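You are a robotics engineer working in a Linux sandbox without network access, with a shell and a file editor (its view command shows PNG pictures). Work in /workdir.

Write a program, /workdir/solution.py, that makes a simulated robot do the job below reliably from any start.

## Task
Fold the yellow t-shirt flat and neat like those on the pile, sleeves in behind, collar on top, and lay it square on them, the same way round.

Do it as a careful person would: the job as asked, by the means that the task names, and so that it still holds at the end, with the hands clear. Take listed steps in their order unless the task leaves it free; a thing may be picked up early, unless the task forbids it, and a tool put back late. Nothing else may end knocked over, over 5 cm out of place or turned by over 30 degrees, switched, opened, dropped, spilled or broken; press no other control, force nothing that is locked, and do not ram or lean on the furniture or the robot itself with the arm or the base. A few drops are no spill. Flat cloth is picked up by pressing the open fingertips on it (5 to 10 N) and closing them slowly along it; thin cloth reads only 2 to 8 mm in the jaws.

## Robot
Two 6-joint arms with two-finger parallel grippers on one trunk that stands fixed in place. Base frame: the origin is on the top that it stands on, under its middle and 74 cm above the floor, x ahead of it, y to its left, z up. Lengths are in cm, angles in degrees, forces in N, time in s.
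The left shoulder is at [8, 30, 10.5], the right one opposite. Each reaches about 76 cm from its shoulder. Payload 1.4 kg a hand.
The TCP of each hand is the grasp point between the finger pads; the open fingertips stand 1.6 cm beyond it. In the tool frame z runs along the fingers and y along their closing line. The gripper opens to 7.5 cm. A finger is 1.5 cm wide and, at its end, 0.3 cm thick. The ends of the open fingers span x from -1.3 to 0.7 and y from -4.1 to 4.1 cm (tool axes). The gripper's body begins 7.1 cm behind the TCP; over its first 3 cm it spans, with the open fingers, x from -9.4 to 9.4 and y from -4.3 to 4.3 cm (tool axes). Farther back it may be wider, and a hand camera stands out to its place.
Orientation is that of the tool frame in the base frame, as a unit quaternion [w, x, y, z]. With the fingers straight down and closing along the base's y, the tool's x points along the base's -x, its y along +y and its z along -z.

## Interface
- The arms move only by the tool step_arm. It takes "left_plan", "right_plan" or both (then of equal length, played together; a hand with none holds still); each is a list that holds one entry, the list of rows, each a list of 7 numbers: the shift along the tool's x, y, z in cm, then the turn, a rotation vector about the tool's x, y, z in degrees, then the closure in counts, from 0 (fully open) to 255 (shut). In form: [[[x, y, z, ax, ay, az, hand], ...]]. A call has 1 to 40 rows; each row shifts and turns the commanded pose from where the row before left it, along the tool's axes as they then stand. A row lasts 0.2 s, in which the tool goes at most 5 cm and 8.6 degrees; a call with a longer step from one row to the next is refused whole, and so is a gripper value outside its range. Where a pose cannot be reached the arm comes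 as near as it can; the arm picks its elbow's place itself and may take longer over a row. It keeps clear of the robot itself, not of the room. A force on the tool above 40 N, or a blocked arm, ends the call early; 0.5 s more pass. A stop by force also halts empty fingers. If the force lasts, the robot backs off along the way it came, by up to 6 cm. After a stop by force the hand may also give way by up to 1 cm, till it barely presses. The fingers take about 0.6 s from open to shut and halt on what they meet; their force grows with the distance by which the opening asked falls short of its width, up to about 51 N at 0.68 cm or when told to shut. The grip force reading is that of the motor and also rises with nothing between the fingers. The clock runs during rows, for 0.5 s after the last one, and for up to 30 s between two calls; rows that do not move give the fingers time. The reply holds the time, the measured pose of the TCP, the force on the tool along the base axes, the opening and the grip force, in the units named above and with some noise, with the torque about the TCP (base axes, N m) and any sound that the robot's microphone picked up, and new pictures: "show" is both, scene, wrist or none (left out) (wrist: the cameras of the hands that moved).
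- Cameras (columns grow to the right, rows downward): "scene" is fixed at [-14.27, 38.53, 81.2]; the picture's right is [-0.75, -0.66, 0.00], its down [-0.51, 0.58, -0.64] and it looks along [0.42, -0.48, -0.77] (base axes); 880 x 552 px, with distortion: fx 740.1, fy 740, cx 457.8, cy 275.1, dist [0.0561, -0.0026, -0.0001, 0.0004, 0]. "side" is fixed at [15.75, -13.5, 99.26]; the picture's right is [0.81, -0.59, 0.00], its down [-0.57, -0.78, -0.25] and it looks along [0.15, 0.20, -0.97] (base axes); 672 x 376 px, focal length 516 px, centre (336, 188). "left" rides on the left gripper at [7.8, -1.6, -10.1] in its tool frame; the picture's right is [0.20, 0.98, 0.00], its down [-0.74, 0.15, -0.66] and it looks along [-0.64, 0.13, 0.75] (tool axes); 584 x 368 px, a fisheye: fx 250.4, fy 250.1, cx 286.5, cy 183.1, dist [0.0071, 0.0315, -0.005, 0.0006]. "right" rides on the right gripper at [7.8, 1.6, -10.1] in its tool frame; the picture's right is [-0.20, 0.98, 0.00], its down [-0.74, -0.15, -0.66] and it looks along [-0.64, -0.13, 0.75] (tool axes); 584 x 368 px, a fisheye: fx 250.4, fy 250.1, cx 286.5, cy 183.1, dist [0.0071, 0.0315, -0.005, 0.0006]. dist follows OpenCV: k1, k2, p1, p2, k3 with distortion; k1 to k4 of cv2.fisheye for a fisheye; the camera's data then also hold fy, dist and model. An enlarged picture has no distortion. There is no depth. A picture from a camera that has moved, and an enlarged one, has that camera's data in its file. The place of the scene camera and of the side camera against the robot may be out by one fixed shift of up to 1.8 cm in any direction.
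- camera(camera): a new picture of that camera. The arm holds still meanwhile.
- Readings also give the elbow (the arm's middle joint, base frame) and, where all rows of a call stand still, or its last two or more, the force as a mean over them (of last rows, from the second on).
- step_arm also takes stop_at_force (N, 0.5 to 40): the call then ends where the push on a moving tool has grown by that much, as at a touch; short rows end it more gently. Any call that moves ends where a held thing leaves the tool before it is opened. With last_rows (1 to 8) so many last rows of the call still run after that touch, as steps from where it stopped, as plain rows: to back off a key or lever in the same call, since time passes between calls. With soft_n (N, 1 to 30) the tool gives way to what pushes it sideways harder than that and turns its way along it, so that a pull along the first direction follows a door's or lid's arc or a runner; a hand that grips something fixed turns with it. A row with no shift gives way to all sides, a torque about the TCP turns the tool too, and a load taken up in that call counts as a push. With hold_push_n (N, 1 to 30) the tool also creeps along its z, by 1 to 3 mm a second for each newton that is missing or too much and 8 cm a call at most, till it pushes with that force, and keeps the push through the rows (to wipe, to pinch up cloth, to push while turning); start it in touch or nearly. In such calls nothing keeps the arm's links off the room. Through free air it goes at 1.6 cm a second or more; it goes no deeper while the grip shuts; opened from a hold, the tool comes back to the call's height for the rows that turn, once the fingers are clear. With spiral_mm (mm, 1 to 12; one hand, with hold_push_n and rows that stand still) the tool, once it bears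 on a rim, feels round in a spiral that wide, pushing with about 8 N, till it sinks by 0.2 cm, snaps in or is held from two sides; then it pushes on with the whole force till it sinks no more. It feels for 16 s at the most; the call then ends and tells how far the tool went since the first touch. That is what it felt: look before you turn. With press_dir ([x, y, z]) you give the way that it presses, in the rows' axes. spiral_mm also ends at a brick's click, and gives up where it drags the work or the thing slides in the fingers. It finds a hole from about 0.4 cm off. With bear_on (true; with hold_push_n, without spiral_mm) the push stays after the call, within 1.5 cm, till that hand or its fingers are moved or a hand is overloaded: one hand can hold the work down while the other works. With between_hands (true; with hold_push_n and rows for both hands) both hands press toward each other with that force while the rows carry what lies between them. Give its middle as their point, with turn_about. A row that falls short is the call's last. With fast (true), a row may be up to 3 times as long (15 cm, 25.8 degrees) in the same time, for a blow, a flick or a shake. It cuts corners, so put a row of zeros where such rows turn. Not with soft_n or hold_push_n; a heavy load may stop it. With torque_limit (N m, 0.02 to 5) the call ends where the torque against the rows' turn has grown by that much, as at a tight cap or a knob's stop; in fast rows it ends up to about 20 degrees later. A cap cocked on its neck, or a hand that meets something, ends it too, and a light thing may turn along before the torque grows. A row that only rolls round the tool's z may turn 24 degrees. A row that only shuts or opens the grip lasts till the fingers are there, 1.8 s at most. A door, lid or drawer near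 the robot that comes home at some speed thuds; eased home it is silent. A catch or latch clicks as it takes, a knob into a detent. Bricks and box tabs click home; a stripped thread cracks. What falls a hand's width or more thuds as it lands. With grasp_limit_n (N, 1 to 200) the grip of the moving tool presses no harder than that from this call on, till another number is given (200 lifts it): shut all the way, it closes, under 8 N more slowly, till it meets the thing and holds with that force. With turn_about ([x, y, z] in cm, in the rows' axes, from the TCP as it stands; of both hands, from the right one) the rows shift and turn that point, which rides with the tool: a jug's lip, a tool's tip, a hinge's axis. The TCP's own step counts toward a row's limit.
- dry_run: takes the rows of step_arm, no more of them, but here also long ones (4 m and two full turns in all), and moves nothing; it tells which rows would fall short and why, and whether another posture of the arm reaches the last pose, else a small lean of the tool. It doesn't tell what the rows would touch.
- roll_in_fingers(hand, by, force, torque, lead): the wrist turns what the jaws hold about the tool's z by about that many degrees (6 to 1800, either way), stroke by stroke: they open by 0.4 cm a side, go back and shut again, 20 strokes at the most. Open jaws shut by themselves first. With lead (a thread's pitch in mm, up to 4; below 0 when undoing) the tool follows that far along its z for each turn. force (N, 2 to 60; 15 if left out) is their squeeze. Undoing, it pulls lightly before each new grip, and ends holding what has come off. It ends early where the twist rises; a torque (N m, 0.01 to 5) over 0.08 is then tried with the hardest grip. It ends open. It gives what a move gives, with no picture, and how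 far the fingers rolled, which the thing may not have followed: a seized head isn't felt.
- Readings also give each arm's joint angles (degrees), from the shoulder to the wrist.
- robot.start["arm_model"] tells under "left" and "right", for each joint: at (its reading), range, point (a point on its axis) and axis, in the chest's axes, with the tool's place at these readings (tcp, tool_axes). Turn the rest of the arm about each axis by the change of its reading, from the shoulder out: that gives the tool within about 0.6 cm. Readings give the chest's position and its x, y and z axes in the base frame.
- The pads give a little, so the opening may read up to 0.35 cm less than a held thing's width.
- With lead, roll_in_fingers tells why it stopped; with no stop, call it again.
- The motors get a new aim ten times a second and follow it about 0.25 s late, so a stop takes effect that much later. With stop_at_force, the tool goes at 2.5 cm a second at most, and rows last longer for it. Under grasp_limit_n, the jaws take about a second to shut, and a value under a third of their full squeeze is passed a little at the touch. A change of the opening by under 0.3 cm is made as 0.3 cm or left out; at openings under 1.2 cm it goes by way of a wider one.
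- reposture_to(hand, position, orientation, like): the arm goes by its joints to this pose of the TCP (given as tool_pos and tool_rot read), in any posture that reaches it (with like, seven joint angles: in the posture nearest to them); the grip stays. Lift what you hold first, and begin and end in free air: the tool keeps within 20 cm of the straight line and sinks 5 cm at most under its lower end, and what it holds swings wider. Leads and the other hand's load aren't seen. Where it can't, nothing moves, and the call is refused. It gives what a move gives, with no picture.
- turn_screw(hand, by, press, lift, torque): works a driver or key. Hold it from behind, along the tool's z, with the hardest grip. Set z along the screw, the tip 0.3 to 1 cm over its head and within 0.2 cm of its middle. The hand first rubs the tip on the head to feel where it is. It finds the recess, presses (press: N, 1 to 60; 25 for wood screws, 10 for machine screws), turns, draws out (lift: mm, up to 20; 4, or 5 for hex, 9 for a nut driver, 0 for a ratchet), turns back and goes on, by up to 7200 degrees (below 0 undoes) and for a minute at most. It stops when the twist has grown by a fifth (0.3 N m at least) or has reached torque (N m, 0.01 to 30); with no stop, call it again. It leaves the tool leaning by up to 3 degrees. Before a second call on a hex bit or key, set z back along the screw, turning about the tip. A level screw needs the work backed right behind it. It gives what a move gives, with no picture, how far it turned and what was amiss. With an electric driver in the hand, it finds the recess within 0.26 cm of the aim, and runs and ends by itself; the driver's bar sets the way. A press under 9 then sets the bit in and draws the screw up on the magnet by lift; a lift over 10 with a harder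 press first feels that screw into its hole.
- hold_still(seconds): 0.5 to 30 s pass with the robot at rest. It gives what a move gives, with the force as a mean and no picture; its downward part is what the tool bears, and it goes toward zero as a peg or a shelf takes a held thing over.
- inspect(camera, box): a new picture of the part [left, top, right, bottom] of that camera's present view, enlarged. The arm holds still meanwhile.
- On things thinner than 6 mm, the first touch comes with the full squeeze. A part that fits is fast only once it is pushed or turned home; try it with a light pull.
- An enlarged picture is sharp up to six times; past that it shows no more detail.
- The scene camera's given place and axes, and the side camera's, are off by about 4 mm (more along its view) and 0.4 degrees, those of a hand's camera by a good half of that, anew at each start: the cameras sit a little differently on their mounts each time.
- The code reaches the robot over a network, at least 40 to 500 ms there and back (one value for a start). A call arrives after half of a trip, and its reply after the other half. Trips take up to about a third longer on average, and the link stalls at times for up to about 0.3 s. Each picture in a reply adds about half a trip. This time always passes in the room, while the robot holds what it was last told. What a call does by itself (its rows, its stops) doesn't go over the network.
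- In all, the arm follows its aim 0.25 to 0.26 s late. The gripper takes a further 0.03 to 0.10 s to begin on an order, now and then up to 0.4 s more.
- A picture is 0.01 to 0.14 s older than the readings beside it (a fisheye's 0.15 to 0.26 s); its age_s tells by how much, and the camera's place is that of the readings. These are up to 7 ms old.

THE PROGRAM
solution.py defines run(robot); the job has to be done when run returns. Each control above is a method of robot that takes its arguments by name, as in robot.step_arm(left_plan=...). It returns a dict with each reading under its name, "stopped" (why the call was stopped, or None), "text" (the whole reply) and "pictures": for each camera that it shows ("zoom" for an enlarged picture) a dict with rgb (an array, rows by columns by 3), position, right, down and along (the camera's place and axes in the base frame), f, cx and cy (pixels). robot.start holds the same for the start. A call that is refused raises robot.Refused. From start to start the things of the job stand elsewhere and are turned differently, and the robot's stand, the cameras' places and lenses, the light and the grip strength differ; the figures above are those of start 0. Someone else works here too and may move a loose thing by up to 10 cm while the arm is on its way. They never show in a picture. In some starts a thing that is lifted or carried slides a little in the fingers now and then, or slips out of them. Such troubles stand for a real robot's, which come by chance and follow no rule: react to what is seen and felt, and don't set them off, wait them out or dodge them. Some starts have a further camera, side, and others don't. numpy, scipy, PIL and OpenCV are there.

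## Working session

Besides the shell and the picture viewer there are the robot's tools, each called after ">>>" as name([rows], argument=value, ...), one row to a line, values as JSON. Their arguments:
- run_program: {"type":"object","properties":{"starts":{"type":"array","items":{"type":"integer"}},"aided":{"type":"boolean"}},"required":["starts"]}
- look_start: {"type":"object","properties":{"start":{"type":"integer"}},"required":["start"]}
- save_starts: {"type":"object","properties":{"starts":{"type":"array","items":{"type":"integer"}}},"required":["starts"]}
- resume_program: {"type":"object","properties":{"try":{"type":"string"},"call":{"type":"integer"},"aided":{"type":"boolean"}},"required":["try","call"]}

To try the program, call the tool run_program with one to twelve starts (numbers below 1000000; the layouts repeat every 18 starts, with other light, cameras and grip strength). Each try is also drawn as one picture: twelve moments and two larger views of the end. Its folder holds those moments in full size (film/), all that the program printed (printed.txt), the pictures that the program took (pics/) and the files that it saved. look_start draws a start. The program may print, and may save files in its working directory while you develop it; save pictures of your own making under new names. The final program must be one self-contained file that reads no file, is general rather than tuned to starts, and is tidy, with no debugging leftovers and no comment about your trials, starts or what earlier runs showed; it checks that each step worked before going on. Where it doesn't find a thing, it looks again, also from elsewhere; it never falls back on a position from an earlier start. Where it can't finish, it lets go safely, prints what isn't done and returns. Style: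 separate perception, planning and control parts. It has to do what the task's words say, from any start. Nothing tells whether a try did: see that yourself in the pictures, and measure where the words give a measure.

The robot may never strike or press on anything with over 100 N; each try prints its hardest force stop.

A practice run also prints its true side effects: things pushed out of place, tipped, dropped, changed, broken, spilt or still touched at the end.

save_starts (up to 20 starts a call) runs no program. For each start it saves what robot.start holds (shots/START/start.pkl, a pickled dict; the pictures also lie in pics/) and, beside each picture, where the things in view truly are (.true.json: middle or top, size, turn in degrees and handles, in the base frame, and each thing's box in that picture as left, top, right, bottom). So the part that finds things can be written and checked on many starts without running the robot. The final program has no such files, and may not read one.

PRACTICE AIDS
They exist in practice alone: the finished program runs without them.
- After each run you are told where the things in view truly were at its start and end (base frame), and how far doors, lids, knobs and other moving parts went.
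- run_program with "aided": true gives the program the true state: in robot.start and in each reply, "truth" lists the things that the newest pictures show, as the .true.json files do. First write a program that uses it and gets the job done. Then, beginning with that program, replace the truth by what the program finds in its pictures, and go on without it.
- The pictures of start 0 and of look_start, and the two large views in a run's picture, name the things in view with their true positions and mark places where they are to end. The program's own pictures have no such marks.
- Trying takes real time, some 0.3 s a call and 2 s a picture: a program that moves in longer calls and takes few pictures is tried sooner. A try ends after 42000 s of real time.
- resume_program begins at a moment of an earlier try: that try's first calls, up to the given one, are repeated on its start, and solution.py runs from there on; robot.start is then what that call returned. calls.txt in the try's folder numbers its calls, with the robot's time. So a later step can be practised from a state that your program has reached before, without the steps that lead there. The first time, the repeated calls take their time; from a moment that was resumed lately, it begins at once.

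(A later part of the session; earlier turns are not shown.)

View /workdir/tmp/a.jpg

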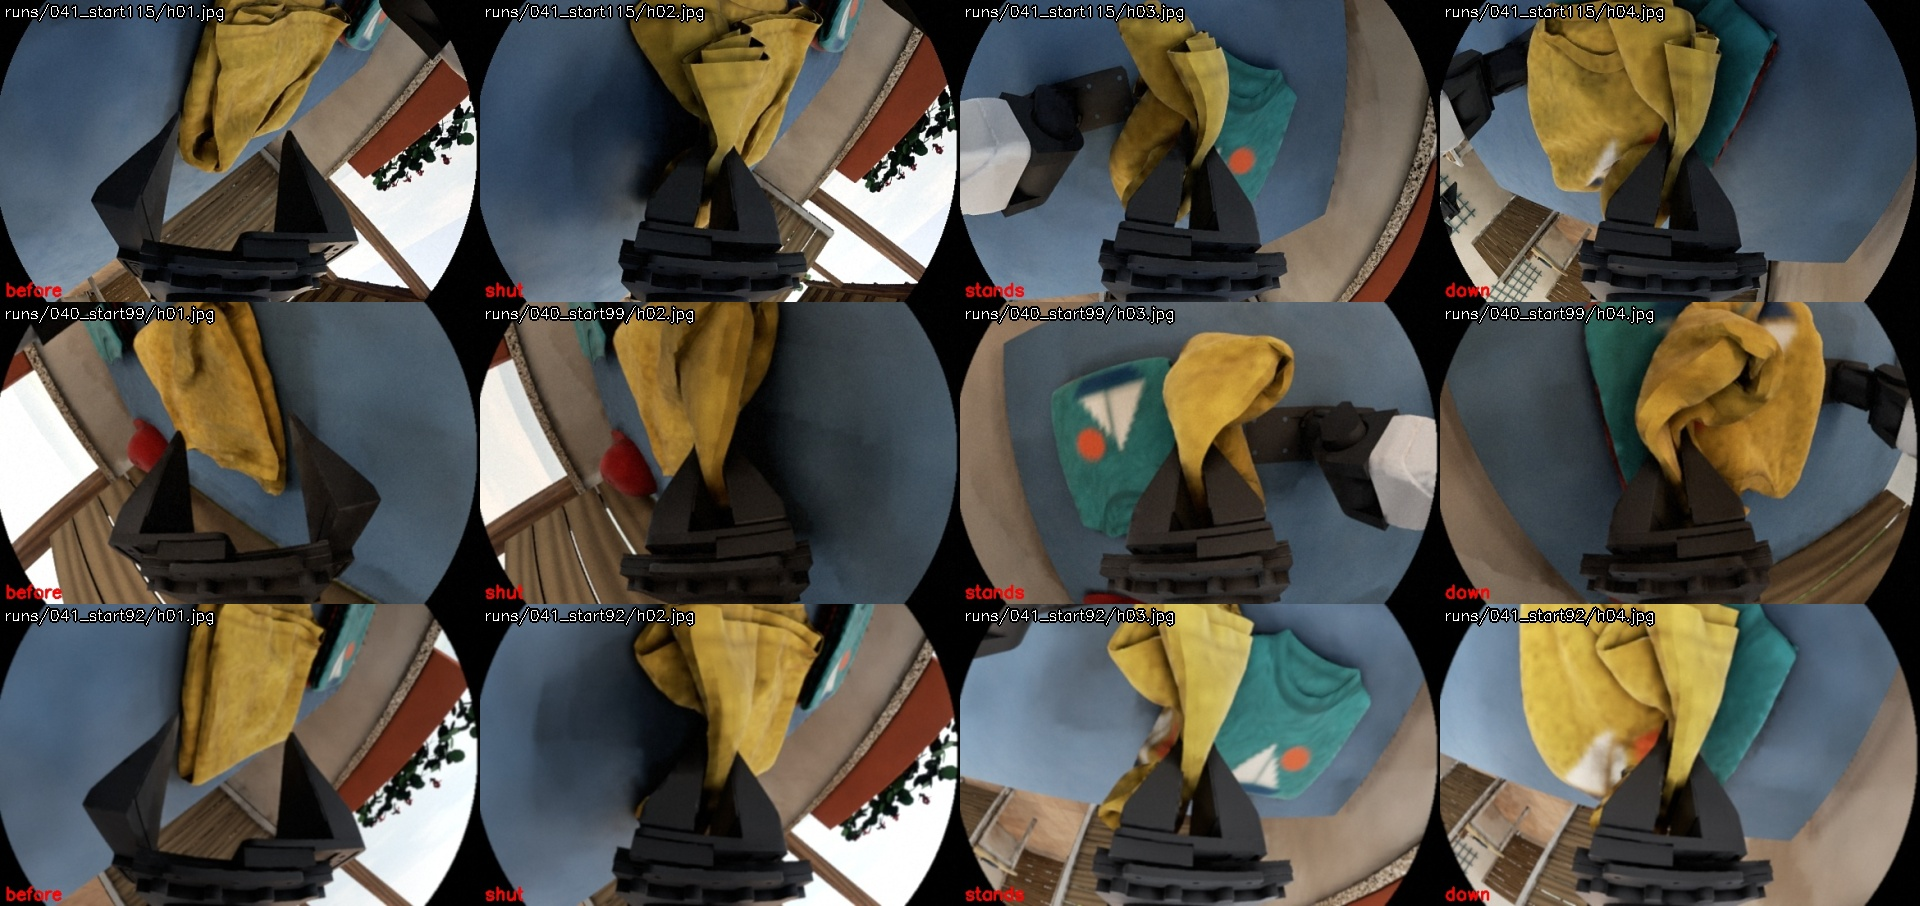

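```bash
cd /workdir && wc -l src/*.py && cat src/a_model.py
```

```text
   252 src/a_model.py
   411 src/b_percept.py
   667 src/c_plan.py
   613 src/d_control.py
    87 src/dev.py
  2030 total
"""Spread out the yellow t-shirt, fold it like those on the pile and lay it on them.

Lengths are in cm and angles in degrees, in the robot's base frame. The file has four parts:
models (robot, cameras, shirt), perception, planning and control.
"""
import itertools
from copy import copy
from dataclasses import dataclass, replace
from functools import partial

import cv2
import numpy as np
from scipy import ndimage, optimize
from scipy.spatial import cKDTree
from scipy.spatial.transform import Rotation

# ======================================================================================
# Models
# ======================================================================================

HANDS = ("left", "right")
SIDE = {"left": 1, "right": -1}
UP = np.array([0.0, 0.0, 1.0])
FINGERS_DOWN = np.diag([-1.0, 1.0, -1.0])
TIP_IN_TOOL = np.array([-0.3, 0.0, 1.6])
FULL_GAP = 7.5
SHUT_FINGERS = np.array([[x, side * y, z] for side in (1, -1) for x, y, z in
                         ((1.0, 0.6, 1.9), (-1.6, 0.6, 1.9), (1.8, 3.3, -4.5), (-5.0, 3.3, -4.5), (-6.0, 4.8, -7.5), (2.0, 4.8, -10.5))])

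# Upright parts of the stand (x, y, height, radius), and the plates under the arms.
POSTS = np.array([[0, 0, 3, 5.8], [0, 0, 70, 2.5], [6, 30, 10, 6.0], [6, -30, 10, 6.0]])
POLE_LEAN = 0.16
PLATE_X, PLATE_Y = (2.4, 9.6), (20.0, 40.0)

# Balls (x, y, z, radius) that enclose the left hand's fingers, body and camera, in the tool frame.
FINGER_BALLS = 4
HAND_BALLS = np.array([[-0.3, 2.5, -0.5, 1.8], [-0.3, -2.5, -0.5, 1.8], [-2.5, 3, -5.2, 2.8], [-2.5, -3, -5.2, 2.8],
                       [-4.4, 2.8, -8.4, 3.6], [-4.4, -2.8, -8.4, 3.6], [-4.4, 0, -13, 3.4],
                       [2.5, -0.9, -11.6, 1.6], [8.8, -1.7, -11.4, 2.2]])


def length(v):
    return np.linalg.norm(v, axis=-1)


def unit(v):
    return np.asarray(v, float) / np.maximum(length(v), 1e-9)[..., None]


def angle_of(v):
    return np.degrees(np.arctan2(v[..., 1], v[..., 0]))


def heading(angle):
    return np.stack([np.cos(np.radians(angle)), np.sin(np.radians(angle))], -1)


def wrapped(angle, period=360.0):
    return (angle + period / 2) % period - period / 2


def turned(points, angle):
    """Plane points turned about the origin."""
    points = np.asarray(points, float)
    return points[..., :1] * heading(angle) + points[..., 1:2] * heading(angle + 90)


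def at_height(points, z):
    points = np.asarray(points, float)[..., :2]
    return np.concatenate([points, np.full_like(points[..., :1], z)], -1)


def grid_of(*axes):
    """All combinations of these values, one to a row."""
    return np.stack(np.meshgrid(*axes), -1).reshape(-1, len(axes))


def matrix_of(quaternion):
    return Rotation.from_quat(np.roll(quaternion, -1)).as_matrix()


def plate_gap(points):
    """How far points of the table plane lie from the plates under the arms; negative on them."""
    plate = np.array([PLATE_X, PLATE_Y])
    beyond = abs(np.stack([points[..., 0], abs(points[..., 1])], -1) - plate.mean(1)) - np.ptp(plate, axis=1) / 2
    return length(np.maximum(beyond, 0)) + np.minimum(beyond.max(-1), 0)


def resampled(line, step):
    """Points at even steps along a polyline."""
    line = np.asarray(line, float)
    run = np.r_[0, np.cumsum(length(np.diff(line, axis=0)))]
    count = max(int(round(run[-1] / step)), 2)
    stops = (np.arange(count) + 0.5) * run[-1] / count
    return np.stack([np.interp(stops, run, column) for column in line.T], -1)


class Chain:
    """Closed-form kinematics and rough shape of one arm. Poses are given at the fingertips."""

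    def __init__(self, hand, model, chest):
        live = [i for i, axis in enumerate(model["axis"]) if np.any(axis)]
        point, axis = np.array(model["point"])[live] + chest, unit(np.array(model["axis"])[live])
        tool = Rotation.from_matrix(np.array(model["tool_axes"]).T).as_matrix()
        tip = np.array(model["tcp"]) + chest + tool @ TIP_IN_TOOL
        wrist = point[5] + axis[5] * ((point[4] - point[5]) @ axis[5])
        self.range = np.array(model["range"])[live]
        self.foot = point[0, :2]
        self.shoulder = length((point[1] - point[0])[:2]), point[1, 2]
        self.links = length(np.diff([*point[1:4], wrist], axis=0))
        self.wrist_in_tool = tool.T @ (wrist - tip)
        self.hand_balls = HAND_BALLS[:, :3] * [1, SIDE[hand], 1] - TIP_IN_TOOL
        self.radii = np.r_[HAND_BALLS[:, 3], 3.8, 4.0, 4.4, 3.8, 3.8, 4.4, 5.5, 3.8, 3.8, 3.8, 4.2]
        self.sign = np.sign([axis[0, 2], 1, 1, 1, np.cross(axis[4], tool[:, 2]) @ axis[3], -axis[5] @ tool[:, 2]])
        self.zero = np.array(model["at"])[live] - self._solve(tip, tool)[0]

    def _solve(self, tip, rot):
        """Joint angles and the places of the joints from wrist to shoulder; NaN where out of reach."""
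        wrist = tip + rot @ self.wrist_in_tool
        flat = wrist[..., :2] - self.foot
        out = at_height(unit(flat), 0.0)
        along = rot[..., 2]
        pitch = np.arctan2((along * out).sum(-1), along[..., 2]) % (2 * np.pi)
        swing = np.arcsin(np.clip(along[..., 1] * out[..., 0] - along[..., 0] * out[..., 1], -1, 1))

        def ray(tilt):
            return out * np.sin(tilt)[..., None] + UP * np.cos(tilt)[..., None]

        hinge = ray(pitch + np.pi / 2)
        roll = np.arctan2((rot[..., 1] * hinge).sum(-1), (rot[..., 0] * hinge).sum(-1))
        a, b, c = self.links
        r = length(flat) - self.shoulder[0] - c * np.sin(pitch)
        z = wrist[..., 2] - self.shoulder[1] - c * np.cos(pitch)
        with np.errstate(invalid="ignore"):
            elbow = np.arccos((r * r + z * z - a * a - b * b) / (2 * a * b))
        upper = np.arctan2(r, z) - np.arctan2(b * np.sin(elbow), a + b * np.cos(elbow))
        angles = np.stack([np.arctan2(flat[..., 1], flat[..., 0]), upper, elbow, pitch - upper - elbow, swing, roll], -1)
        shoulder = at_height(self.foot, self.shoulder[1]) + self.shoulder[0] * out
        places = wrist, wrist - 5.5 * hinge, wrist - c * ray(pitch), shoulder + a * ray(upper), shoulder
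        return np.degrees(angles) * self.sign, places, ray(upper + elbow - np.pi / 2)

    def slack(self, tip, rot):
        """Degrees left to the nearest joint limit; negative where a pose is out of reach."""
        angles = self._solve(tip, rot)[0]
        room = np.minimum(angles + self.zero - self.range[:, 0], self.range[:, 1] - angles - self.zero).min(-1)
        return np.nan_to_num(np.minimum(room, (angles[..., 2] - 14) / 3), nan=-99.0)

    def balls(self, tip, rot):
        """Centres of the balls that enclose hand and arm."""
        _, (wrist, motor, end, elbow, shoulder), crest = self._solve(tip, rot)
        links = (end, elbow + 5 * crest), (elbow, shoulder)
        arm = [wrist, motor] + [a + share * (b - a) for a, b in links for share in (0, 0.25, 0.5, 0.75)] + [shoulder]
        hand = tip[..., None, :] + self.hand_balls @ np.swapaxes(rot, -1, -2)
        return np.concatenate([hand, np.stack(arm, -2)], -2)

    def clearance(self, balls):
        """Least gap of hand and forearm to the stand, and of the hand to its own upper arm."""
        hand, free = len(HAND_BALLS), len(self.radii) - 4
        offset = balls[..., :free, None, :] - POSTS[:, :3]
        offset[..., 2] = np.maximum(offset[..., 2], 0)
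        stand = length(offset) - POSTS[:, 3] - self.radii[:free, None]
        own = length(balls[..., :hand, None, :] - balls[..., None, free:, :]) - self.radii[:hand, None] - self.radii[free:]
        return np.minimum(stand.min((-2, -1)), own.min((-2, -1)))

    def bearing(self, point):
        return angle_of(np.asarray(point, float)[..., :2] - self.foot)


class View:
    """One picture with its camera."""

    def __init__(self, picture, shift=0.0):
        self.rgb = picture["rgb"]
        self.pos = np.array(picture["position"], float) + shift
        self.axes = np.array([picture["right"], picture["down"], picture["along"]], float)
        self.focal = np.array([picture["f"], picture.get("fy", picture["f"])], float)
        self.centre = np.array([picture["cx"], picture["cy"]], float)
        self.dist = np.array(picture.get("dist", np.zeros(5)), float)
        self.fisheye = picture.get("model") == "fisheye"
        self.clear = np.ones(self.rgb.shape[:2], np.float32)

    def block(self, corners):
        """Marks as hidden what lies behind the solid with these corners."""
        pixels = self.project(corners, np.pi / 2)
        cv2.fillConvexPoly(self.clear, cv2.convexHull(np.rint(pixels).astype(np.int32)), 0)

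    def moved(self, pivot, rot, place):
        """The same picture, with its camera turned about a point and carried along with it to a new place."""
        view = copy(self)
        view.pos, view.axes = place + rot @ (self.pos - pivot), self.axes @ rot.T
        return view

    def corrected(self, change):
        """The same picture, with a rotation vector and a shift added to its camera's pose."""
        return self.moved(self.pos, Rotation.from_rotvec(change[:3], degrees=True).as_matrix(), self.pos + change[3:])

    def project(self, points, widest=1.0):
        """Pixels of points in space; far outside the picture for points out of view."""
        d = (np.asarray(points, float) - self.pos) @ self.axes.T
        k = self.dist
        if self.fisheye:
            r = np.maximum(length(d[..., :2]), 1e-9)
            a = np.arctan2(r, d[..., 2])
            a2 = a * a
            xy = d[..., :2] * (a * (1 + a2 * (k[0] + a2 * (k[1] + a2 * (k[2] + a2 * k[3])))) / r)[..., None]
            ahead = a < widest
        else:
            x, y = np.moveaxis(d[..., :2] / np.maximum(d[..., 2:], 1), -1, 0)
            r2 = np.minimum(x * x + y * y, 4)
            s = 1 + r2 * (k[0] + r2 * (k[1] + r2 * k[4]))
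            xy = np.stack([x * s + 2 * k[2] * x * y + k[3] * (r2 + 2 * x * x),
                           y * s + k[2] * (r2 + 2 * y * y) + 2 * k[3] * x * y], -1)
            ahead = d[..., 2] > 1
        return np.where(ahead[..., None], xy * self.focal + self.centre, -1e4)

    def on_plane(self, pixels, z):
        """Where the rays through these pixels meet the level plane at height z."""
        pixels = np.asarray(pixels, float)
        camera = np.array([[self.focal[0], 0, self.centre[0]], [0, self.focal[1], self.centre[1]], [0, 0, 1]])
        undistort = cv2.fisheye.undistortPoints if self.fisheye else cv2.undistortPoints
        rays = at_height(undistort(pixels.reshape(-1, 1, 2), camera, self.dist).reshape(pixels.shape), 1.0) @ self.axes
        return (self.pos + rays * (z - self.pos[2]) / np.minimum(rays[..., 2:], -1e-3))[..., :2]


class Pattern:
    """The rim of a shirt: x runs from the collar down its length, y across from the middle."""

    def __init__(self, half, dip):
        """Takes the edges of one half, from the lower end up to the neck, and the depth of the neckline."""
        mirrored = [np.array(edge[::-1]) * [1, -1] for edge in half[::-1]]
        end = [mirrored[-1][-1], half[0][0]]
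        neck = [NECK, (0.8 * dip, 2.8), (dip, 0.0), (0.8 * dip, -2.8), mirrored[0][0]]
        edges = [resampled(edge, 1.0) for edge in [end, *half, neck, *mirrored]]
        self.middle = np.array([half[0][0][0] / 2, 0.0])
        self.points = np.concatenate(edges)
        self.normals = np.concatenate([turned(unit(np.gradient(edge, axis=0)), -90) for edge in edges])
        self.edge = np.concatenate([np.full(len(edge), i) for i, edge in enumerate(edges)])
        self.corners = np.flatnonzero(self.edge != np.roll(self.edge, 1))
        self.tree = cKDTree(self.points)

    def outside(self, points):
        """How far points lie outside the rim; negative inside it."""
        nearest = self.tree.query(points)[1]
        return ((points - self.points[nearest]) * self.normals[nearest]).sum(-1)


SHIRT_LENGTH, FOLDED_LENGTH, FOLDED_WIDTH = 43.2, 22.9, 18.9
PILE_HEIGHT, PILE_RIM_HEIGHT, PACKET_RIM_HEIGHT = 4.2, 2.8, 1.6
NECK, SLEEVE_TIP, CUFF_END, ARMPIT, HEM = (0.0, 5.1), (11.0, 25.1), (19.1, 19.7), (17.6, 16.2), (SHIRT_LENGTH, 16.2)
PRINT = np.array([17.0, 0.0])
OPEN = Pattern([[HEM, ARMPIT], [ARMPIT, CUFF_END], [CUFF_END, SLEEVE_TIP], [SLEEVE_TIP, (4.4, 13.5), (1.7, 6.9), NECK]], 1.2)
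FOLDED = Pattern([[(FOLDED_LENGTH, FOLDED_WIDTH / 2), (1.8, FOLDED_WIDTH / 2)], [(1.8, FOLDED_WIDTH / 2), NECK]], 0.0)
```

```bash
cd /workdir && sed -n 1,520p src/b_percept.py
```

```text
# ======================================================================================
# Perception
# ======================================================================================

CELL = 0.25
GRID_ORIGIN = np.array([-20.0, -85.0])
GRID = GRID_ORIGIN + CELL * np.moveaxis(np.indices((340, 680)), 0, -1)
TABLE_TINT = 0.78, 1.21


def sampled(image, pixels):
    pixels = np.asarray(pixels, np.float32)
    rows = pixels.reshape(-1, pixels.shape[-2], 2)
    return cv2.remap(image, rows[..., 0], rows[..., 1], cv2.INTER_LINEAR).reshape(pixels.shape[:-1] + image.shape[2:])


def on_grid(layer, points):
    """Values of a plan-view layer at points of the table plane."""
    cells = np.clip(np.rint((np.asarray(points)[..., :2] - GRID_ORIGIN) / CELL).astype(int), 0, np.array(layer.shape[:2]) - 1)
    return layer[cells[..., 0], cells[..., 1]]


def grown(mask, by):
    """The mask widened by so many cm, or narrowed if that is negative."""
    disc = cv2.getStructuringElement(cv2.MORPH_ELLIPSE, (2 * int(round(abs(by) / CELL)) + 1,) * 2)
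    return (cv2.dilate if by > 0 else cv2.erode)(mask.astype(np.uint8), disc) > 0


def largest_patch(mask):
    labels, count = ndimage.label(mask)
    return labels == 1 + np.argmax(np.bincount(labels.ravel())[1:]) if count else mask


def hull_of(mask):
    corners = cv2.convexHull(cv2.findNonZero(mask.astype(np.uint8)))
    return cv2.fillConvexPoly(np.zeros(mask.shape, np.uint8), corners, 1) > 0


def depth_of(mask):
    """For each cell, how far it lies inside the mask."""
    return CELL * cv2.distanceTransform(mask.astype(np.uint8), cv2.DIST_L2, 5)


def area_of(mask):
    return np.count_nonzero(mask) * CELL ** 2


def balanced(rgb):
    """The picture without its colour cast, judged by the blue table."""
    r, g, b = (rgb[::4, ::4].reshape(-1, 3).astype(np.float32) + 4).T
    table = (r > 0.64 * g) & (r < 0.95 * g) & (b > g) & (b < 1.5 * g) & (b > 1.2 * r) & (g > 45) & (b < 250)
    if table.sum() < 200:
        return rgb
    gain = [TABLE_TINT[0] / np.median(r[table] / g[table]), 1, TABLE_TINT[1] / np.median(b[table] / g[table])]
    return np.clip(rgb * np.float32(gain / np.max(gain)), 0, 255).astype(np.uint8)


class Colours:
    """Colour classes of a picture, from ratios that do not depend on its brightness."""

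    def __init__(self, rgb):
        r, g, b = np.moveaxis(cv2.GaussianBlur(rgb.astype(np.float32), (0, 0), 0.7) + 4, -1, 0)
        self.value = np.maximum(np.maximum(r, g), b)
        self.yellow = (b < 0.58 * g) & (g > 0.62 * r) & (g < 1.06 * r) & (r > 35)
        self.warm = (b < 0.85 * g) & (g > 0.55 * r) & (g < 1.1 * r) & (r > 30)
        self.orange = (g < 0.58 * r) & (b < 0.5 * r) & (r > 60)
        self.teal = (r < 0.65 * g) & (b < 1.14 * g) & (b > 0.72 * g) & (g > 30)
        self.blue = (b > 1.08 * g) & (g > 1.08 * r) & (b > 1.27 * r) & (b > 35)
        self.pale = (b > 0.78 * g) & (r > 0.85 * b) & (g > 0.8 * r)


def camera_shift(view):
    """How far a fixed camera truly stands from its given place, judged by the dark plates under the arms."""
    points, normals = [], []
    for side in (1, -1):
        for x in np.arange(PLATE_X[0] + 0.6, PLATE_X[1] - 0.5, 0.4):
            points += [(x, side * PLATE_Y[0]), (x, side * PLATE_Y[1])]
            normals += [(0, -side), (0, side)]
        for y in np.r_[PLATE_Y[0] + np.arange(0.6, 7, 0.6), PLATE_Y[1] - np.arange(0.6, 7, 0.6)]:
            points += [(PLATE_X[0], side * y), (PLATE_X[1], side * y)]
            normals += [(-1, 0), (1, 0)]
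    points, normals = at_height(points, 0.2), at_height(normals, 0.0)
    rgb = view.rgb.astype(np.float32)
    blue = cv2.GaussianBlur(np.maximum(rgb[..., 2] - rgb[..., 0], 0), (0, 0), 0.7)
    dark = cv2.GaussianBlur((rgb.max(-1) < 110).astype(np.float32), (0, 0), 0.7)
    best = np.zeros(3)
    for span, step, gap in ((3.0, 0.5, 0.5), (0.6, 0.15, 0.25)):
        axis = np.arange(-span, span + 1e-6, step)
        shifts = best + grid_of(axis, axis, axis)
        inner = view.project(points - gap * normals - shifts[:, None])
        outer = view.project(points + gap * normals - shifts[:, None])
        score = (np.maximum(sampled(blue, outer) - sampled(blue, inner), 0) * sampled(dark, inner)).sum(1)
        best = shifts[np.argmax(score / max(score.max(), 1) - 0.004 * (shifts ** 2).sum(1))]
    return best


def unblocked(view, balls):
    """Picture mask that is 1 where none of the balls (x, y, z, radius) or the stand is in the way."""
    mask = view.clear.copy()
    stand = [(x - POLE_LEAN * z, y, z, 0.8 * radius) for x, y, top, radius in POSTS for z in np.arange(0, top + 1, 2.0)]
    for *centre, radius in [*balls, *stand]:
        depth = (centre - view.pos) @ view.axes[2]
        if depth > 1:
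            pixel = view.project(centre)
            cv2.circle(mask, (int(pixel[0]), int(pixel[1])), int((radius + 0.7) * view.focal[0] / depth), 0, -1)
    return mask


class PlanView:
    """The table from straight above, put together from several pictures; earlier ones take precedence."""

    def __init__(self, views, balls, z=0.4):
        self.rgb = np.zeros(GRID.shape[:2] + (3,), np.uint8)
        self.seen = np.zeros(GRID.shape[:2], bool)
        self.z = z
        for view in views:
            self.add(view, balls)

    def add(self, view, balls):
        pixels = view.project(at_height(GRID, self.z))
        new = (sampled(unblocked(view, balls), pixels) > 0.99) & ~self.seen
        self.rgb[new] = sampled(balanced(view.rgb), pixels)[new]
        self.seen |= new


def find_table(plan):
    """Front edge (x), right edge and left edge (y) of the blue top, as far as it is seen."""
    top = grown(grown(Colours(plan.rgb).blue & plan.seen, -1.5), 1.5)
    top &= largest_patch(grown(top, 12))
    edges = []
    for axis, way in ((0, 1), (1, -1), (1, 1)):
        ends = np.where(top, way * GRID[..., axis], -np.inf).max(axis)
        edges.append(way * np.sort(ends)[-int(8 / CELL)])
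    return edges


@dataclass
class Outline:
    """The shirt from above: its region, its rim (anticlockwise, in steps of RIM_STEP, at height z) and its print."""
    mask: np.ndarray
    rim: np.ndarray
    normals: np.ndarray
    sure: np.ndarray
    printed: np.ndarray
    z: float

    def corners(self, reach=3.0):
        """Indices of the rim's outward corners, with the angle and the inward direction along the whole rim."""
        count = int(reach / RIM_STEP)
        back, ahead = np.roll(self.rim, count, 0) - self.rim, np.roll(self.rim, -count, 0) - self.rim
        angle = (angle_of(back) - angle_of(ahead)) % 360
        sharpest = angle == ndimage.minimum_filter1d(angle, 2 * count - 1, mode="wrap")
        return np.flatnonzero(sharpest & (angle < 155) & self.sure), angle, heading(angle_of(ahead) + angle / 2)


RIM_STEP = 0.5


def outline_of(mask, seen, ink, z):
    contour = max(cv2.findContours(mask.astype(np.uint8), cv2.RETR_EXTERNAL, cv2.CHAIN_APPROX_NONE)[0], key=len)
    rim = ndimage.gaussian_filter1d(GRID_ORIGIN + CELL * contour[:, 0, ::-1], 1.2, axis=0, mode="wrap")
    rim = resampled(np.r_[rim, rim[:1]], RIM_STEP)
    normals = turned(unit(np.roll(rim, -2, 0) - np.roll(rim, 2, 0)), -90)
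    return Outline(mask, rim, normals, on_grid(grown(seen, -0.75), rim), ink & grown(mask, -1.0), z)


def find_shirt(plan, table, folded=False):
    """The outline of the yellow shirt on the table (a mask), or None. A folded one runs straight where hidden or printed."""
    colours = Colours(plan.rgb)
    core = grown(grown(colours.yellow & plan.seen & table, -0.25), 0.25)
    core &= largest_patch(grown(core, 1.5))
    if area_of(core) < 60:
        return None
    core = ndimage.binary_propagation(core, mask=colours.yellow & plan.seen & grown(table, 4))
    filled = ndimage.binary_fill_holes(core | (grown(core, 0.25) & colours.warm & table))
    bright = colours.value > 0.75 * np.median(colours.value[core])
    ink = (colours.pale & bright | colours.orange) & plan.seen & grown(grown(filled, 4), -4)
    ink = grown(grown(ink, -0.25), 0.25) & grown(table, -0.5)
    mask = largest_patch(ndimage.binary_fill_holes(grown(grown(filled | ink, 0.25), -0.25)))
    if folded:
        mask = ndimage.binary_fill_holes(mask | hull_of(mask) & (~plan.seen | grown(ink & colours.pale, 5)))
    return outline_of(mask, plan.seen, ink | colours.blue, plan.z)


@dataclass
class Frame:
    """A shirt's own axes on the table: from the middle of its collar end, x runs down its length."""
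    origin: np.ndarray
    angle: float

    def place(self, points):
        return self.origin + turned(points, self.angle)

    def local(self, points):
        return turned(np.asarray(points)[..., :2] - self.origin, -self.angle)


@dataclass
class Match(Frame):
    """A placing of the flat pattern on an outline; fit tells for each pattern point how well it lies on the rim."""
    fit: np.ndarray
    score: float


def likely_placings(pattern, rim, normals, count=70):
    """Origins and angles of the pattern that many pairs of like-turned rim and pattern points vote for."""
    turn = angle_of(normals)[:, None] - angle_of(pattern.normals)
    corner = rim.min(0) - 35
    size = (rim.max(0) + 36 - corner).astype(int)
    found = []
    for angle in range(0, 360, 4):
        i, j = np.nonzero(np.abs(wrapped(turn - angle)) < 12)
        cells = np.rint(rim[i] - turned(pattern.points[j] - pattern.middle, angle) - corner).astype(int)
        weight = 1 / np.sqrt(np.bincount(pattern.edge))[pattern.edge[j]]
        votes = np.bincount(cells[:, 0] * size[1] + cells[:, 1], weight, size.prod()).reshape(size)
        votes = cv2.GaussianBlur(votes.astype(np.float32), (0, 0), 0.8)
        peaks = np.argwhere((votes == cv2.dilate(votes, np.ones((5, 5)))) & (votes > 0.75 * votes.max()))
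        found += [(votes[tuple(p)], *(corner + p - turned(pattern.middle, angle)), angle) for p in peaks]
    found = np.array(sorted(found, reverse=True)[:count])
    return found[:, 1:3], found[:, 3]


def settle(points, normals, outline, origins, angles, tolerance=0.7):
    """Shifts and turns each placing of a shape till it lies best on the rim. Returns origins, angles and the fit of each point."""
    rim = outline.rim[outline.sure]
    tree = cKDTree(np.c_[rim, 3 * outline.normals[outline.sure]])
    for slack in np.maximum([1.5, 1.2, 0.9, 0, 0, 0], tolerance):
        arms, facing = turned(points, angles[:, None]), turned(normals, angles[:, None])
        gap, nearest = tree.query(np.concatenate([origins[:, None] + arms, 3 * facing], -1), distance_upper_bound=3)
        fit = np.exp(-0.5 * (gap / slack) ** 2)
        miss = ((rim[nearest % len(rim)] - origins[:, None] - arms) * facing).sum(-1)
        slope = np.concatenate([facing, (turned(arms, 90) * facing).sum(-1, keepdims=True)], -1)
        step = np.linalg.solve(np.einsum("kn,kni,knj->kij", fit, slope, slope) + np.diag([1, 1, 100]),
                               np.einsum("kn,kni->ki", fit * miss, slope)[..., None])[..., 0]
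        origins, angles = origins + step[:, :2], angles + np.degrees(step[:, 2])
    return origins, angles, np.minimum(1.25 * fit, 1)


def match_pattern(pattern, outline, print_bonus=3.0):
    """The distinct ways in which part of the pattern fits the outline, best first."""
    placings = likely_placings(pattern, outline.rim[outline.sure], outline.normals[outline.sure])
    cloth, ink = GRID[::6, ::6][outline.mask[::6, ::6]], GRID[outline.printed]
    matches = []
    for origin, angle, row in zip(*settle(pattern.points, pattern.normals, outline, *placings)):
        match = Match(origin, angle, row, 0.0)
        edges = (np.sqrt(np.bincount(pattern.edge, row) + 1) - 1).sum()
        corners = (row[pattern.corners - 2] * row[pattern.corners + 1]).sum()
        match.score = 2 * edges + 2 * corners + 8 * (pattern.outside(match.local(cloth)) < 0.5).mean()
        if len(ink) > 50 and length(match.local(ink.mean(0)) - PRINT) < 5:
            match.score += print_bonus
        matches.append(match)
    distinct = []
    for match in sorted(matches, key=lambda m: -m.score):
        if all(abs(wrapped(match.angle - m.angle)) > 15 or length(match.origin - m.origin) > 6 for m in distinct):
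            distinct.append(match)
    return distinct


def recognise(outline):
    """The match of the open pattern, if one is clearly the best; else None."""
    best, *others = match_pattern(OPEN, outline)
    return best if best.score > max([25.5] + [match.score for match in others]) + 2.5 else None


def follow(frame, before, part, after, shift):
    """The frame of a part of the rim (a mask of its points) that should have moved by about this shift; None if it lies elsewhere."""
    origins, angles, fit = settle(frame.local(before.rim[part]), turned(before.normals[part], -frame.angle), after,
                                  frame.origin + np.outer([1.0, 0.5, 0.0], shift), np.full(3, frame.angle))
    best = np.argmax(fit.sum(1) - np.arange(3))
    return Frame(origins[best], angles[best]) if fit[best].sum() * RIM_STEP > 10 else None


def print_area(outline, frame):
    """How much of the print shows, where it belongs."""
    return area_of(outline.printed & (length(frame.local(GRID) - PRINT) < 9))


def local_shift(outline, frame, part, reach):
    """How far a part of the pattern (a mask of its points) has to be shifted, in the frame's axes, to lie on the rim."""
    axis = np.arange(-reach, reach + 0.01, 0.2)
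    shifts = grid_of(axis, axis)
    tree = cKDTree(np.c_[frame.local(outline.rim), turned(outline.normals, -frame.angle)])
    gaps = tree.query(np.c_[OPEN.points, OPEN.normals][part] + np.c_[shifts, 0 * shifts][:, None])[0]
    return shifts[np.argmin(np.minimum(gaps, 1.2).mean(1) + 0.01 * length(shifts))]


@dataclass
class Slab(Frame):
    """A folded shirt as a rectangle, with what spoils that shape."""
    length: float = FOLDED_LENGTH
    width: float = FOLDED_WIDTH
    taper: float = 0.0
    skew: float = 0.0
    overhang: float = 0.0
    fill: float = 1.0
    collar: float = 0.0

    def middle(self):
        return self.place([self.length / 2, 0])

    def moved(self, middle, angle):
        return replace(self, origin=middle - self.length / 2 * heading(angle), angle=angle)

    def rim(self):
        """The points of the folded pattern, scaled to its size."""
        return FOLDED.points * [self.length / FOLDED_LENGTH, self.width / FOLDED_WIDTH]

    def distance(self, other):
        """About how far the corners of another slab lie from where they would if it lay square on this one."""
        return length(other.middle() - self.middle()) + 0.2 * abs(wrapped(other.angle - self.angle))

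    def edge_errors(self, rim):
        """How far a rim's least and greatest x and y, in this slab's frame, lie from its own edges."""
        local = self.local(rim)
        return np.r_[local.min(0), local.max(0)] - [0, -self.width / 2, self.length, self.width / 2]

    def flaw(self, wanted_length):
        """Its worst fault, as a multiple of what is allowed."""
        faults = [self.length - wanted_length, self.width - FOLDED_WIDTH, self.taper, self.skew, self.overhang, 1 - self.fill, self.collar]
        return (np.abs(faults) / [1.8, 2.0, 2.8, 2.8, 1.5, 0.11, 2.2]).max()

    def outside(self, points):
        """How far points lie outside the rectangle; negative inside it."""
        size = np.array([self.length, self.width])
        return (abs(self.local(points) - [self.length / 2, 0]) - size / 2).max(-1)


def median_line(x, y):
    """Slope and offset of a line through points, unmoved by a few strays."""
    i, j = np.nonzero(x[:, None] - x > 3)
    slope = np.median((y[i] - y[j]) / (x[i] - x[j])) if len(i) else 0.0
    return slope, np.median(y - slope * x)


def folded_edge(outline, frame, side):
    """How far a shirt's folded side lies from its middle line at the collar and at the hem, and by how much it bulges."""
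    (x, y), facing = (frame.local(outline.rim) * [1, side]).T, side * turned(outline.normals, -frame.angle)[:, 1]
    slope, offset = median_line(x[facing > 0.8], y[facing > 0.8])
    return offset + slope * np.array([0, SHIRT_LENGTH]), (y - slope * x - offset).max()


def fit_slab(outline, angle):
    """The rectangle of a folded shirt whose length runs from the collar roughly in this direction."""
    frame = Frame(GRID[outline.mask].mean(0), angle)
    for _ in range(3):
        (x, y), facing = frame.local(outline.rim).T, turned(outline.normals, -frame.angle)
        sides = [(side * facing[:, 1] > 0.8) & (side * y > 0) for side in (1, -1)]
        (left_slope, left), (right_slope, right) = (median_line(x[side], y[side]) for side in sides)
        frame = Frame(frame.place([0, (left + right) / 2]), frame.angle + np.degrees((left_slope + right_slope) / 2))
    end = (facing[:, 0] > 0.8) & (x > 0)
    skew, far = median_line(y[end], x[end])
    near = np.sort(x)[2]
    slab = Slab(frame.place([near, 0]), frame.angle, far - near, left - right)
    slab.taper, slab.skew = (left_slope - right_slope) * slab.length, skew * slab.width
    slab.overhang = slab.outside(outline.rim).max()
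    slab.fill = outline.mask[slab.outside(GRID) < 0].mean()
    slab.collar = local_shift(outline, slab, length(OPEN.points) < 7.5, 4.6)[1]
    return slab


def relocate(slab, outline):
    """The slab, moved onto an outline that shows part of it; None if there is no such outline near it."""
    if outline is None or outline.sure.sum() < 20:
        return None
    tries = grid_of(*2 * [np.arange(-6, 7, 3)], np.arange(-20, 21, 10))
    middles, angles, fit = settle(slab.rim() - [slab.length / 2, 0], FOLDED.normals, outline,
                                  slab.middle() + tries[:, :2], slab.angle + tries[:, 2], 1.5)
    best = np.argmax(fit.sum(1))
    log("NOTE relocate", fit[best].mean().round(2), (fit[best].sum() / outline.sure.sum() / RIM_STEP).round(2))  # dev
    return slab.moved(middles[best], angles[best]) if fit[best].sum() > max(22, 0.55 * outline.sure.sum() * RIM_STEP) else None


def pile_outline(plan):
    """The outline of the teal shirt on top of the pile, or None."""
    colours = Colours(plan.rgb)
    teal = grown(grown(colours.teal & plan.seen, -0.25), 0.25)
    teal &= largest_patch(grown(grown(teal, -0.5), 3))
    if area_of(teal) < 40:
        return None
    ink = colours.pale & (colours.value > 1.1 * np.median(colours.value[teal])) | colours.orange
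    outline = outline_of(hull_of(teal), plan.seen & ~colours.yellow & grown(teal, 3), ink, plan.z)
    return outline if outline.sure.sum() > 20 else None


def find_pile(plan, angle=None):
    """The match of the folded pattern that agrees best with the pile's rim and print, and roughly with this angle; or None."""
    outline = pile_outline(plan)
    matches = match_pattern(FOLDED, outline, 12.0) if outline else []
    return next((match for match in matches if angle is None or abs(wrapped(match.angle - angle)) < 40), None)


def camera_error(view, pile):
    """The correction of a hand camera's pose with which the pile appears in its true shape and at its known place."""
    outline = pile_outline(PlanView([view], [], PILE_RIM_HEIGHT))
    pixels = view.project(at_height(outline.rim[outline.sure], outline.z))

    def misfit(change):
        return np.r_[FOLDED.outside(pile.local(view.corrected(change).on_plane(pixels, outline.z))), 0.08 * change]

    def slopes(change):
        return np.array([misfit(change + step) - misfit(change - step) for step in np.eye(6) / 4]).T * 2

    return optimize.least_squares(misfit, np.zeros(6), slopes, loss="soft_l1", f_scale=0.5, max_nfev=20).x


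def moved_pile(plan, pile):
    """Where the pile now stands if it shows well outside its known place; else None."""
    beside = pile.outside(GRID)
    stray = grown(Colours(plan.rgb).teal & plan.seen & (beside > 1.5) & (beside < 14), -0.5)
    return find_pile(plan, pile.angle) if area_of(stray) > 12 else None
```

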